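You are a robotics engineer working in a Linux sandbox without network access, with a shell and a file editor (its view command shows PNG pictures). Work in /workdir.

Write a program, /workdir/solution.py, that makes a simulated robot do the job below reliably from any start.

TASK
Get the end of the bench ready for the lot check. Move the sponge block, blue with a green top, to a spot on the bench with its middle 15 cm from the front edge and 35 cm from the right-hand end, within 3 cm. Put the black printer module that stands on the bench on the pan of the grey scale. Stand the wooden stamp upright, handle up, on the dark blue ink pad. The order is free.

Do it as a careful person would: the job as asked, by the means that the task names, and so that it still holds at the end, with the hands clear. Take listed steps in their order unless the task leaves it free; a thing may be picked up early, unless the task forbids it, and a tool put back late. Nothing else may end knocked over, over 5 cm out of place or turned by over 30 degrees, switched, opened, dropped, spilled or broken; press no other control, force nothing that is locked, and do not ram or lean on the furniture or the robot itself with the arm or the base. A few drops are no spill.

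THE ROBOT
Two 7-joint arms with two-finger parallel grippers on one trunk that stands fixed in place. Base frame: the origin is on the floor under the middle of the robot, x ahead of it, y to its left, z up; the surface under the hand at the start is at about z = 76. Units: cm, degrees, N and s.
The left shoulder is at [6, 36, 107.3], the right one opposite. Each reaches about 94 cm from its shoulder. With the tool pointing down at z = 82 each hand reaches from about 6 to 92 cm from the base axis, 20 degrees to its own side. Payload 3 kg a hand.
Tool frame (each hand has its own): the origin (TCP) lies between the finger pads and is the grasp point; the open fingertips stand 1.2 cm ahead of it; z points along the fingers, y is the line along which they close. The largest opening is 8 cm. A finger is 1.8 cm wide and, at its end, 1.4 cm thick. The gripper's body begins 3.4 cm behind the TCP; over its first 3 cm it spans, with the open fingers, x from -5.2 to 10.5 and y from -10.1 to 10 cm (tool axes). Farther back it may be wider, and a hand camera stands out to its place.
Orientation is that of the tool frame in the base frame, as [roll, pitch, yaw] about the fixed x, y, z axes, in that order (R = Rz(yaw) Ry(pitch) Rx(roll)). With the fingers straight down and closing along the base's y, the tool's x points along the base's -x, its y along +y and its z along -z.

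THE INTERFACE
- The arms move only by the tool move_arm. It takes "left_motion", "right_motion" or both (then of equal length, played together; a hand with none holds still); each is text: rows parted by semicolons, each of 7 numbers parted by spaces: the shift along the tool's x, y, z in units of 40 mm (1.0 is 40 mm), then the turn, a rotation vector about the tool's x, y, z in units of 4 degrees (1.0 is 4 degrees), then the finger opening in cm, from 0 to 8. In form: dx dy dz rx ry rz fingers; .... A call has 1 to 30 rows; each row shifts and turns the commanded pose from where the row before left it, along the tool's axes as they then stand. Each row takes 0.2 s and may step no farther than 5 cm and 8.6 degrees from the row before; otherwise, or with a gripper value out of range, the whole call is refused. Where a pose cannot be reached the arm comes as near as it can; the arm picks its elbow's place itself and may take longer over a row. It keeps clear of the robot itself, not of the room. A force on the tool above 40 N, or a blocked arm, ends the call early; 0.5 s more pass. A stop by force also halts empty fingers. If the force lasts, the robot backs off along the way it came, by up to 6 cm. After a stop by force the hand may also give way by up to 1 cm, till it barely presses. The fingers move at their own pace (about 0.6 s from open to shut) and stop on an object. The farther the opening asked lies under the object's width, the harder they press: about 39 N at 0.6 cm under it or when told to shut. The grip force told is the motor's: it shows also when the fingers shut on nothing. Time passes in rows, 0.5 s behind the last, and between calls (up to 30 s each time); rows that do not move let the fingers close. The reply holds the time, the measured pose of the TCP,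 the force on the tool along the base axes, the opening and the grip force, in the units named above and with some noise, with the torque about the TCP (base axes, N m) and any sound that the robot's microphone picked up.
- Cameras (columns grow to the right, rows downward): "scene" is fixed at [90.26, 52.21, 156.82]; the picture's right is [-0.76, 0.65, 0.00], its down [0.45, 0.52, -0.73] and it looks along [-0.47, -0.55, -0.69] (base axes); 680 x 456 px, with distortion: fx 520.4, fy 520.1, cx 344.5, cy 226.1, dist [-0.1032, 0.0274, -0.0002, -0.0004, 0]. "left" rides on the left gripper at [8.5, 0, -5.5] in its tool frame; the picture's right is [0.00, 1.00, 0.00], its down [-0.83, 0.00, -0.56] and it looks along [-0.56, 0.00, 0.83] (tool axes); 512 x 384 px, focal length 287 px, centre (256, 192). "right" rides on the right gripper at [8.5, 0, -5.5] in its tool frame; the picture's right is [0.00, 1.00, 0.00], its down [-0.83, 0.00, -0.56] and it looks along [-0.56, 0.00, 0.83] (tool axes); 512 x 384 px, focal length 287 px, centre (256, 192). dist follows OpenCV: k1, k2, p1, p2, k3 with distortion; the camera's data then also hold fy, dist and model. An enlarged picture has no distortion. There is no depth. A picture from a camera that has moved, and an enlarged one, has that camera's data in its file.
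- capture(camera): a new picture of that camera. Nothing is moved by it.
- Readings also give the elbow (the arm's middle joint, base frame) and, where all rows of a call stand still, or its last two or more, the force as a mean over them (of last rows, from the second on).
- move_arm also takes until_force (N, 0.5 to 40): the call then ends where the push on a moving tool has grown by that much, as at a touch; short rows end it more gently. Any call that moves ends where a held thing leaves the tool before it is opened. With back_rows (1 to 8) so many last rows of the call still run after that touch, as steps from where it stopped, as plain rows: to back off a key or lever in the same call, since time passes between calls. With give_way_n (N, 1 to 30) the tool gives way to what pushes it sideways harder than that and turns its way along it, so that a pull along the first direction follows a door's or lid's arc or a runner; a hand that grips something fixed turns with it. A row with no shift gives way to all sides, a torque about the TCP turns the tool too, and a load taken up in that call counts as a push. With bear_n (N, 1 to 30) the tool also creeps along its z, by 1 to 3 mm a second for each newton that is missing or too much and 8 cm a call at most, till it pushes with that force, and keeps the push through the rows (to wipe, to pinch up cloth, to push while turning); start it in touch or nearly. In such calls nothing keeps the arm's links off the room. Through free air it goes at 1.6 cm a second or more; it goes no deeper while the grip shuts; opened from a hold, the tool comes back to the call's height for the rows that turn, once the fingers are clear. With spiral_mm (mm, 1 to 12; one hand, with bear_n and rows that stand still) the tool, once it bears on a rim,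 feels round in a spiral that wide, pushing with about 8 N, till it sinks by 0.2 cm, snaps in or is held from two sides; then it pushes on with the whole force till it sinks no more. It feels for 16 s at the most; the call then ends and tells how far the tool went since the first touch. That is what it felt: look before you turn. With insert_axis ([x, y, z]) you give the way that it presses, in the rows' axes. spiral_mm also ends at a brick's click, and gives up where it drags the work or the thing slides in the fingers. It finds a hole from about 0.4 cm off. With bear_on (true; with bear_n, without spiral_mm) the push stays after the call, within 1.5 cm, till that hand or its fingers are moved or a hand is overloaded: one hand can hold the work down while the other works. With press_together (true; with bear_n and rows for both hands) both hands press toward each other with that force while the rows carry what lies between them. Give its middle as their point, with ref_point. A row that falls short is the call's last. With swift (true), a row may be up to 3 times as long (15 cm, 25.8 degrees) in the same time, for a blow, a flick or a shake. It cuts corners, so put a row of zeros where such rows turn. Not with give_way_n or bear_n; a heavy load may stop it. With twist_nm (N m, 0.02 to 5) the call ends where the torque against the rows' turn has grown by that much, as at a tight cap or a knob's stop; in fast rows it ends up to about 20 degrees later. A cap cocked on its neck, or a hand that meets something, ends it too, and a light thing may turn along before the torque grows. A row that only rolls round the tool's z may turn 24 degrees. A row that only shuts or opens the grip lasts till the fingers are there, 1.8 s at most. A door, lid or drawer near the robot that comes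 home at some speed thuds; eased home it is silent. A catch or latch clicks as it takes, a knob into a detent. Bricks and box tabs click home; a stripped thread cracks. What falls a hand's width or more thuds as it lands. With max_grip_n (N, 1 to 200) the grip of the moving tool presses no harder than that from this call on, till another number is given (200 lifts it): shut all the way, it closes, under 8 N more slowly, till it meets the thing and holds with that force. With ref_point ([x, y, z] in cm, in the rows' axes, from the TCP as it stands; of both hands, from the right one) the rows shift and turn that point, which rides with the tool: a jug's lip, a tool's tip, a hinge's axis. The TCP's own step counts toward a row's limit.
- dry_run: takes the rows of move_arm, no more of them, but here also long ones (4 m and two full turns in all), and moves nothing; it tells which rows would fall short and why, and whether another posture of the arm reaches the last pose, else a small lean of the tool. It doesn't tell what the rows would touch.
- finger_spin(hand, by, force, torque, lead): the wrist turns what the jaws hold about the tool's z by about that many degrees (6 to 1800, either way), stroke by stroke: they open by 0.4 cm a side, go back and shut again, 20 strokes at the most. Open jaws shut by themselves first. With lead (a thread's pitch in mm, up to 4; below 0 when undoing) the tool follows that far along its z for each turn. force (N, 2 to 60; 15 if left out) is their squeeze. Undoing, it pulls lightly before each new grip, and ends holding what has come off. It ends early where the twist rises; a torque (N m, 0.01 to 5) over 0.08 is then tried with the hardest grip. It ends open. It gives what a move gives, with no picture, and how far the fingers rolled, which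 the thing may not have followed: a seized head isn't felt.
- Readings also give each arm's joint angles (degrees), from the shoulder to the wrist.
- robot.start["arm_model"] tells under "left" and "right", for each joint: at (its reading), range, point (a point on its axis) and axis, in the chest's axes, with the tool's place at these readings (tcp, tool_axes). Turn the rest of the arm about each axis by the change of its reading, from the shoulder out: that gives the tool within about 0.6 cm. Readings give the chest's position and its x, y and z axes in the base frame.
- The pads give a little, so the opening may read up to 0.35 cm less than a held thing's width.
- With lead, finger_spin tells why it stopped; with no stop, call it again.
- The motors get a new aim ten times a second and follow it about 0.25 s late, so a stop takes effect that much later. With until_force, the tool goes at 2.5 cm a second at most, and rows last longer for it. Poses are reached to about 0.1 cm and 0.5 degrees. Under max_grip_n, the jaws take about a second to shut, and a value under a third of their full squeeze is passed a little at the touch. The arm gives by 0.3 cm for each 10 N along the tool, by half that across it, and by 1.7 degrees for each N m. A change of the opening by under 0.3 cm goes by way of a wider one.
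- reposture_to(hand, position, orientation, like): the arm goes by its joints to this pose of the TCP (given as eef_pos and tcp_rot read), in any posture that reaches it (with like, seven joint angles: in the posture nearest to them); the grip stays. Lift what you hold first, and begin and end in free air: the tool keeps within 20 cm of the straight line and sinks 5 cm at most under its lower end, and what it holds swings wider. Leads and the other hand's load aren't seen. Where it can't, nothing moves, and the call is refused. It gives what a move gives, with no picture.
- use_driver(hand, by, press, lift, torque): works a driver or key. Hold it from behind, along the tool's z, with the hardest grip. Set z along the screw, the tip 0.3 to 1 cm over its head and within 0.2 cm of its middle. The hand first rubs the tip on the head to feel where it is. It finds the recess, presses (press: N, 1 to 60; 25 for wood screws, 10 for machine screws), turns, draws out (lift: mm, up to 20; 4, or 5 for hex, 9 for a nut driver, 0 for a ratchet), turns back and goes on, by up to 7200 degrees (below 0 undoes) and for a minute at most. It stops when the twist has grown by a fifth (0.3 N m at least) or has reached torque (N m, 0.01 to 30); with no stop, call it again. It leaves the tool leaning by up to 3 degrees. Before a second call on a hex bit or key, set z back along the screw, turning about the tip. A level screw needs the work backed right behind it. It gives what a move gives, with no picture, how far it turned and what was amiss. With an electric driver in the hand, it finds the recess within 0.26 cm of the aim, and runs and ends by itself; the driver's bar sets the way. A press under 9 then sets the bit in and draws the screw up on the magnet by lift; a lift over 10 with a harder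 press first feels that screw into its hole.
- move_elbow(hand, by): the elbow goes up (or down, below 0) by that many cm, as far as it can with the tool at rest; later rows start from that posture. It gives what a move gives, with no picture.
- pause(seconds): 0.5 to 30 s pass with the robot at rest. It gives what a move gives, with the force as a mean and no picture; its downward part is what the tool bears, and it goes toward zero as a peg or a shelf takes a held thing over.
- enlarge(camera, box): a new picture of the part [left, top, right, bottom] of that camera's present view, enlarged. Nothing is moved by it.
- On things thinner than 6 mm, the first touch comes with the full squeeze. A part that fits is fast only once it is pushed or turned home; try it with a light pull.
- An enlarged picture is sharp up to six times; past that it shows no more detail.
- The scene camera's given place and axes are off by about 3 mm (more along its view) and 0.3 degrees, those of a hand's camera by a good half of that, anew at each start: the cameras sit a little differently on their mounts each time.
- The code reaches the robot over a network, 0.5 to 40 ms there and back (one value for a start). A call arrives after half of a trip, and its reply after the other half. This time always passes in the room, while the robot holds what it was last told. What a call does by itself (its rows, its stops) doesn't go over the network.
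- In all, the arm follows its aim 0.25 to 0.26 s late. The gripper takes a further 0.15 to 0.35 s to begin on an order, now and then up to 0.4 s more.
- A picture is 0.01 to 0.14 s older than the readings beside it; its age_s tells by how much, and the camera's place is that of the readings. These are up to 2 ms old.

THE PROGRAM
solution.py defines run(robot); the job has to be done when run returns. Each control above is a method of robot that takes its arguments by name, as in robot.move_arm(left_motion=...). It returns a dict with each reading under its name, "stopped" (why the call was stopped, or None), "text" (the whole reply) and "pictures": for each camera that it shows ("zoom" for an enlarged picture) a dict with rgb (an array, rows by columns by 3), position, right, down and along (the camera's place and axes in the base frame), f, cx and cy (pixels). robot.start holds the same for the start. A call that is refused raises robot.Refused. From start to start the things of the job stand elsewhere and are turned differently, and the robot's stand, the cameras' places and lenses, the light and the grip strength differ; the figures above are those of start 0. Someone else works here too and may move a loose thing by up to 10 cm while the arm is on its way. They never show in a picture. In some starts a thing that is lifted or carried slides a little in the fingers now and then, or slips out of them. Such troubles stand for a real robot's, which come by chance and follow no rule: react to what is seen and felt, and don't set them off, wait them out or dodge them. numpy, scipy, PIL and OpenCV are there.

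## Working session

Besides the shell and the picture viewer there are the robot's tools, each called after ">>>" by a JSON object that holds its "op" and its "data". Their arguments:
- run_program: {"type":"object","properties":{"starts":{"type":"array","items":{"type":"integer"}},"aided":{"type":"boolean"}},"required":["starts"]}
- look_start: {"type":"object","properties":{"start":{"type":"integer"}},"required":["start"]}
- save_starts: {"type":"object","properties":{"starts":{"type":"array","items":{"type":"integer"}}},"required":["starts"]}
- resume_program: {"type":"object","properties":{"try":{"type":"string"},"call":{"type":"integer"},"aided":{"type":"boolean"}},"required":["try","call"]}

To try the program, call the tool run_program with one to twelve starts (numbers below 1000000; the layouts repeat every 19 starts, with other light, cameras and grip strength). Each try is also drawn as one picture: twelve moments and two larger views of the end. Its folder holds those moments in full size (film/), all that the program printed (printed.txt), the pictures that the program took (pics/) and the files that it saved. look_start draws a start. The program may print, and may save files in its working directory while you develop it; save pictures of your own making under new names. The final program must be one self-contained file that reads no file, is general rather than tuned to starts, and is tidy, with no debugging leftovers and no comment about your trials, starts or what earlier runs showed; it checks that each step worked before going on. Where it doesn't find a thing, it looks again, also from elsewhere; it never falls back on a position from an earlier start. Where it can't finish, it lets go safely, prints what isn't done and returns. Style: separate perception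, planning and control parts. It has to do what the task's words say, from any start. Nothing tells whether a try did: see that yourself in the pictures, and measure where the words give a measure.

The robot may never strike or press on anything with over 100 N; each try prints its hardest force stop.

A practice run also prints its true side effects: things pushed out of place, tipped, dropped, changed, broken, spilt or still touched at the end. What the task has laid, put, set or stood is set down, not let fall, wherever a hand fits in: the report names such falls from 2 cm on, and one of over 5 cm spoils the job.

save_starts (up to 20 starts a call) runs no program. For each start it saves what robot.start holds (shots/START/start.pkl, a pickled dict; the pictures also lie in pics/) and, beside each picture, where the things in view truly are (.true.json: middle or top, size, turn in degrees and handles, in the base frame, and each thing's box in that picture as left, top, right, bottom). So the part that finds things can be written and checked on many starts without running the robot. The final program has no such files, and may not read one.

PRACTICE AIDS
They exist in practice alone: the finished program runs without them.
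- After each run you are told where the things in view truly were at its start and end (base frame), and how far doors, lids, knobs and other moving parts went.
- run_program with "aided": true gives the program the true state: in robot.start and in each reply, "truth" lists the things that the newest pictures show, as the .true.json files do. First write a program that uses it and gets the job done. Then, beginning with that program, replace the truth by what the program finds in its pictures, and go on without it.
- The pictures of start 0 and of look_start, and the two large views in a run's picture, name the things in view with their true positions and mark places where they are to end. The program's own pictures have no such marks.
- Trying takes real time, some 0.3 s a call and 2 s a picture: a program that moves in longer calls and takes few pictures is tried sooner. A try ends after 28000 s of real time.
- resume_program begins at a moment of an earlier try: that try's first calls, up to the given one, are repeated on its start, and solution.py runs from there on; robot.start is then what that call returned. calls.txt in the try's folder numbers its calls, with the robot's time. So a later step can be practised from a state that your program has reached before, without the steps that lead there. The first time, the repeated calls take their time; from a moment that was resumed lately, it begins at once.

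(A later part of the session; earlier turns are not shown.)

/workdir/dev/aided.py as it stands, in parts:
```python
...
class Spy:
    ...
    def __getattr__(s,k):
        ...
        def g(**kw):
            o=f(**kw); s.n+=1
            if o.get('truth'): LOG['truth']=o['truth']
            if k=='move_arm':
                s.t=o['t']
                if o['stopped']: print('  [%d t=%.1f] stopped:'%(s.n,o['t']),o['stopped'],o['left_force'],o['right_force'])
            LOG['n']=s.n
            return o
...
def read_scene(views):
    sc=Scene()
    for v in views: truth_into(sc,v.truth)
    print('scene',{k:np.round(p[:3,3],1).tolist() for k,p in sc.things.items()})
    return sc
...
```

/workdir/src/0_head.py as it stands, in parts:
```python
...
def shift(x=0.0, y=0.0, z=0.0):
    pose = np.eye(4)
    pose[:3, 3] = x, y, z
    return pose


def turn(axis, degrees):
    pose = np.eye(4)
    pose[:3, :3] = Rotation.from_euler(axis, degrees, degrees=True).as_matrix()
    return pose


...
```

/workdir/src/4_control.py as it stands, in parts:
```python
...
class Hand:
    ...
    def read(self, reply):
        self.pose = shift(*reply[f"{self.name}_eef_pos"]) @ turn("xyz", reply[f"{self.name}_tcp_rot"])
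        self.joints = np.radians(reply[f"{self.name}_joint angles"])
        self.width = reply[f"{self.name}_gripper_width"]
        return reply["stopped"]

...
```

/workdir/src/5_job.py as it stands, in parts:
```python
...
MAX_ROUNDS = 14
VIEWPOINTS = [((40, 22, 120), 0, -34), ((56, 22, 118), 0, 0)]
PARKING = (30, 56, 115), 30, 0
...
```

View /workdir/dev/t.png

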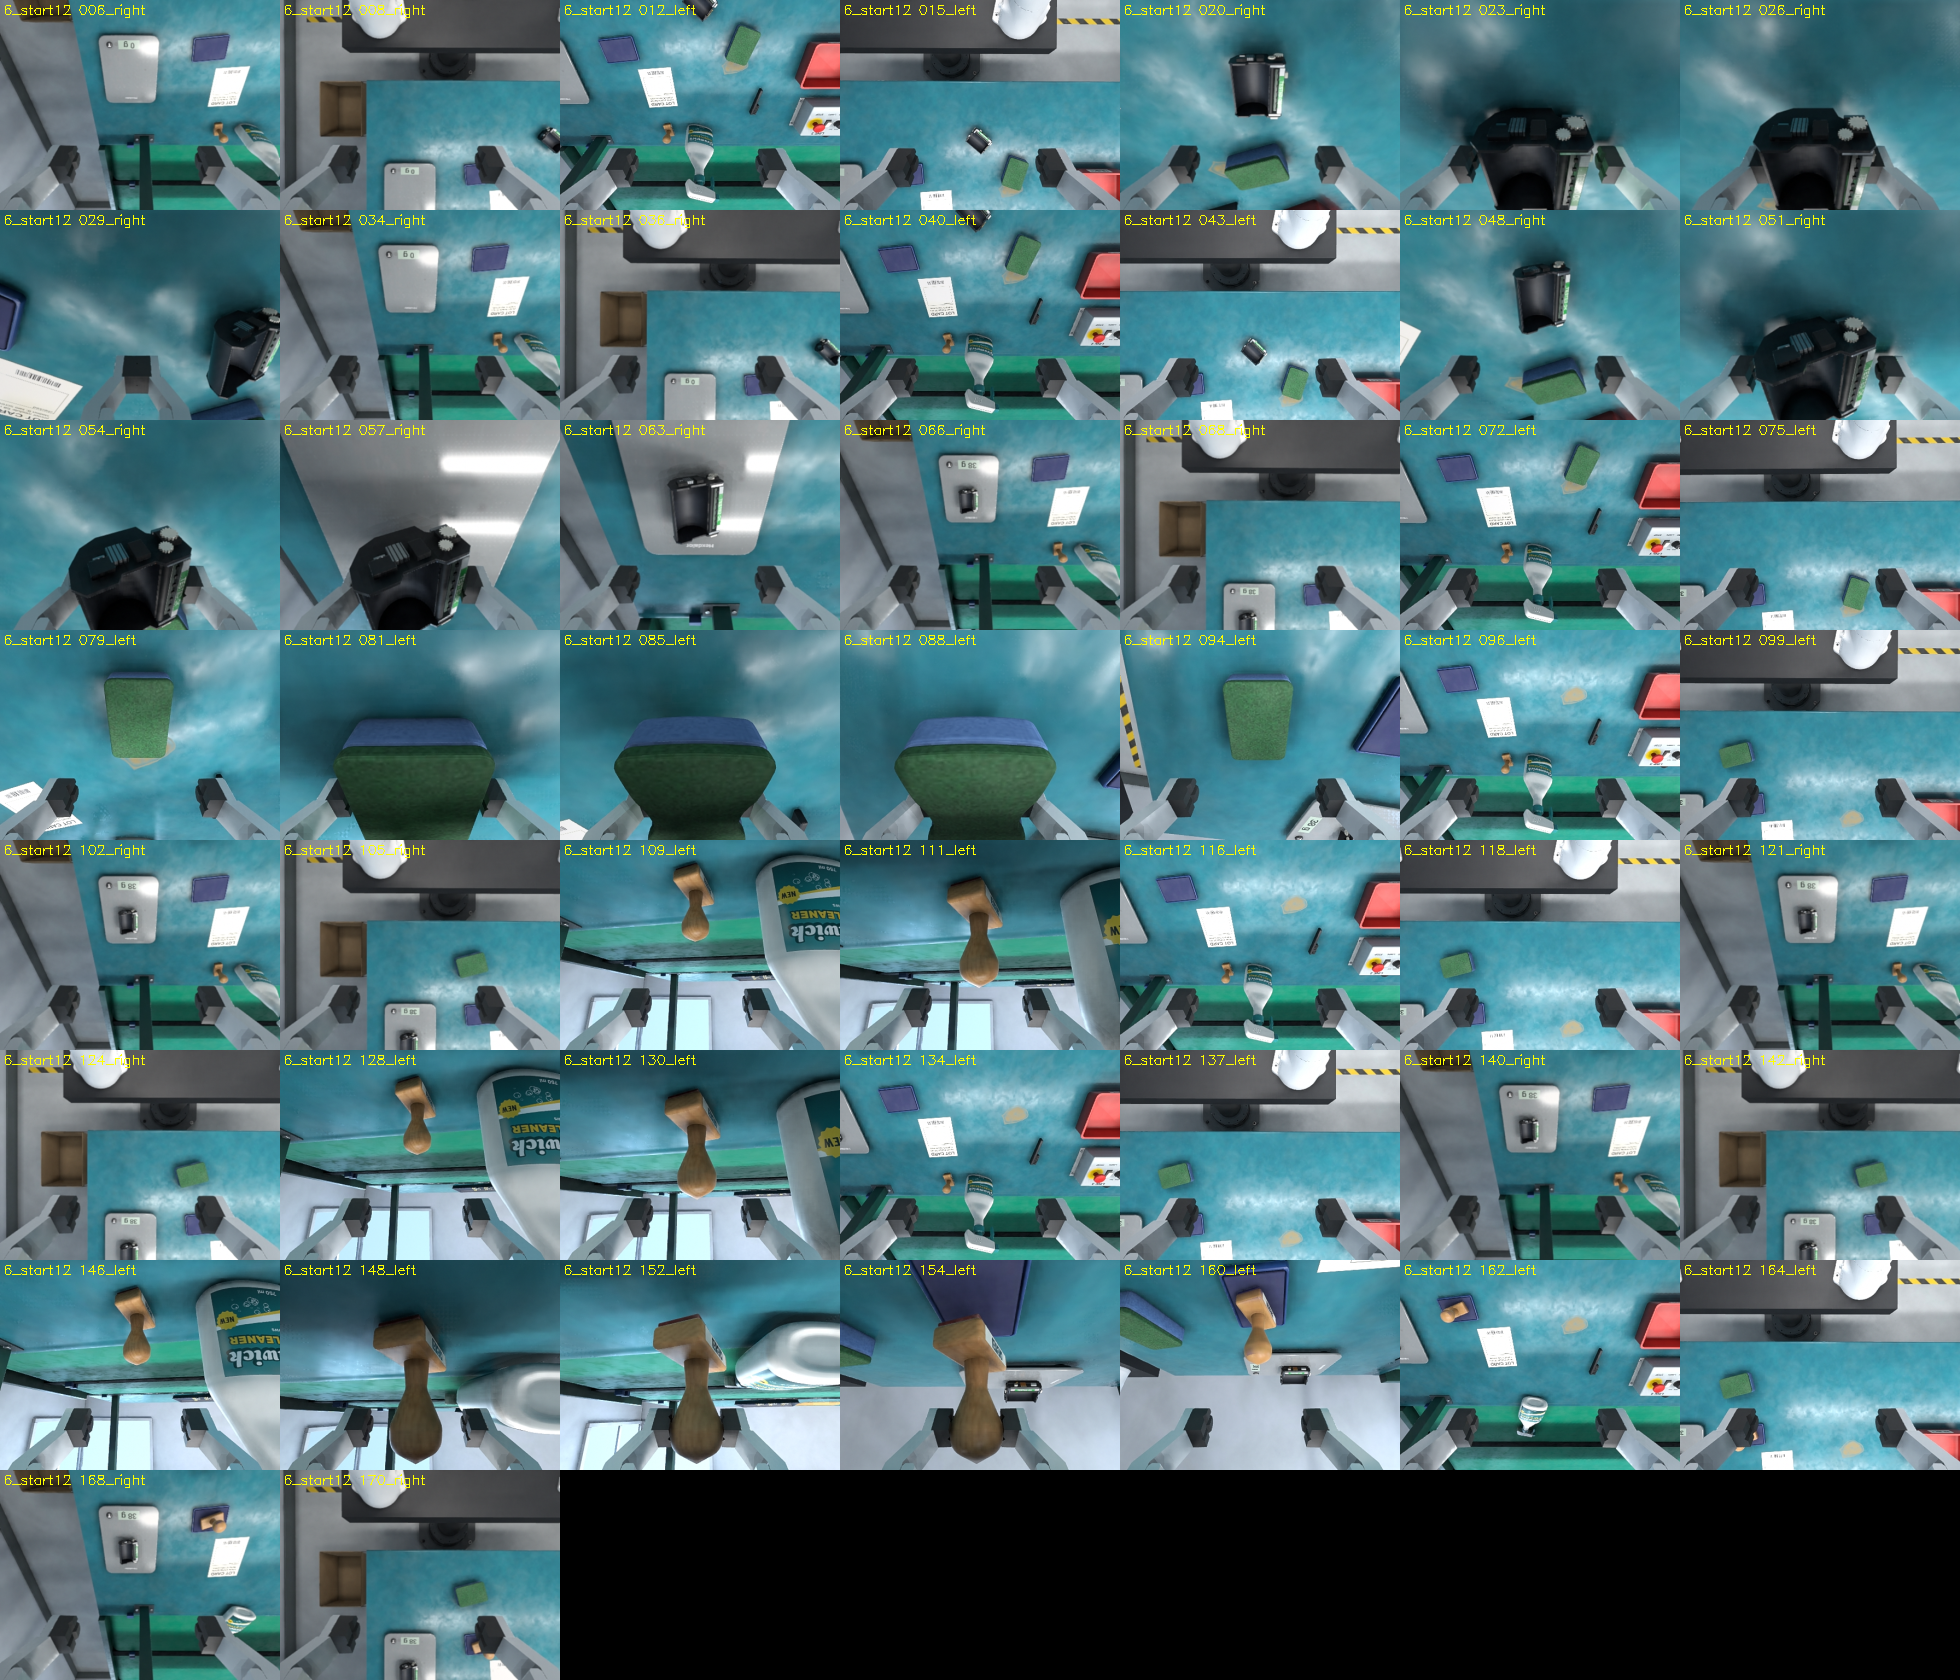

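```bash
cd /workdir; python3 - <<'E'
import re
s=open('dev/aided.py').read()
s=s.replace("    print('scene'","    sc.things.setdefault('bottle',sc.corner@shift(64,62)@turn('z',-110)@shift(.35)); sc.things.setdefault('brush',sc.corner@shift(49.9,82.3)@turn('z',-10))\n    print('scene'").replace("for k,p in sc.things.items()})","for k,p in sc.things.items() if k not in('bottle','brush')})").replace("o['stopped'],o['left_force'],o['right_force'])","o['stopped'][:75])")
open('dev/aided.py','w').write(s)
s=open('src/5_job.py').read()
s=s.replace("((40, 22, 120), 0, -34)","((44, 22, 122), 0, -30)")
open('src/5_job.py','w').write(s)
E
cat src/0_head.py src/1_shapes.py src/3_plan.py src/4_control.py src/5_job.py dev/truthscene.py dev/aided.py > solution.py
cat > dev/events.py <<'E'
import pickle,sys,numpy as np
for d in sys.argv[1:]:
    print('==',d); last={}
    for v in pickle.load(open(d+'/views.pkl','rb')):
        for t in v['truth']:
            n=t['name']
            if 'centre' not in t or 'button' in n or 'trigger' in n: continue
            c=np.array(t['centre']); held=v['width']<5.85 and v['width']>1 and np.linalg.norm(c-v['tool'][:3,3])<4
            if held: print('   ',v['n'],n,'held',(np.linalg.inv(v['tool'])@np.r_[c,1])[:3].round(1),t.get('tilt'),v['width']); last.pop(n,None); continue
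            if n in last and np.linalg.norm(c-last[n])>0.5: print('   ',v['n'],v['where'],v['line'],n,'MOVED',last[n],'->',c,t.get('tilt'),t.get('yaw'))
            last[n]=c
E
python3 dev/events.py runs/006_start{1,2,3,13,16}
```

```text
== runs/006_start1
    20 tested printer module held [ 0.1 -0.   0.4] 0 5.72
    22 tested printer module held [ 0.1 -0.   0.4] 0 5.72
    44 sponge held [-0.   0.1  0.4] None 5.37
    47 sponge held [-0.   0.   0.3] None 5.37
    69 rubber stamp held [0.4 0.  2.8] 1 3.02
    71 rubber stamp held [0.3 0.1 2.8] 1 3.02
== runs/006_start2
    21 tested printer module held [-0.   0.1  0.4] 0 5.72
    24 tested printer module held [-0.   0.   0.3] 1 5.72
    46 sponge held [-0.1 -0.   0.1] None 4.88
    48 sponge held [-0.1 -0.   0.2] None 4.88
    70 rubber stamp held [ 0.8 -0.   1.9] 0 3.05
    72 rubber stamp held [0.8 0.1 1.9] 0 3.05
== runs/006_start3
    20 tested printer module held [ 0.  -0.   0.3] 1 5.73
    22 tested printer module held [ 0.  -0.1  0.3] 1 5.73
    44 sponge held [0.  0.  0.4] None 4.94
    46 sponge held [ 0.  -0.   0.4] None 4.94
    68 rubber stamp held [1.6 0.  1.6] 0 3.0
    70 rubber stamp held [1.5 0.  1.6] 1 3.0
== runs/006_start13
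    20 tested printer module held [ 0.1 -0.1  0.4] 0 5.73
    23 tested printer module held [ 0.1 -0.   0.3] 0 5.73
    46 sponge held [ 0.1 -0.   0.3] None 5.25
    48 sponge held [-0.   0.   0.3] None 5.25
    70 rubber stamp held [ 0.5 -0.1  3.8] 2 2.76
    91 rubber stamp held [ 0.  -0.   2.3] 0 2.97
    93 rubber stamp held [-0.  -0.1  2.3] 0 2.97
== runs/006_start16
    20 tested printer module held [ 0.  -0.1  0.4] 0 5.71
    22 tested printer module held [ 0.  -0.   0.4] 0 5.71
    44 sponge held [0.2 0.  0.3] None 5.18
    46 sponge held [ 0.1 -0.   0.3] None 5.18
    68 rubber stamp held [0.8 0.1 2. ] 0 3.03
    70 rubber stamp held [0.8 0.  2. ] 0 3.03
```

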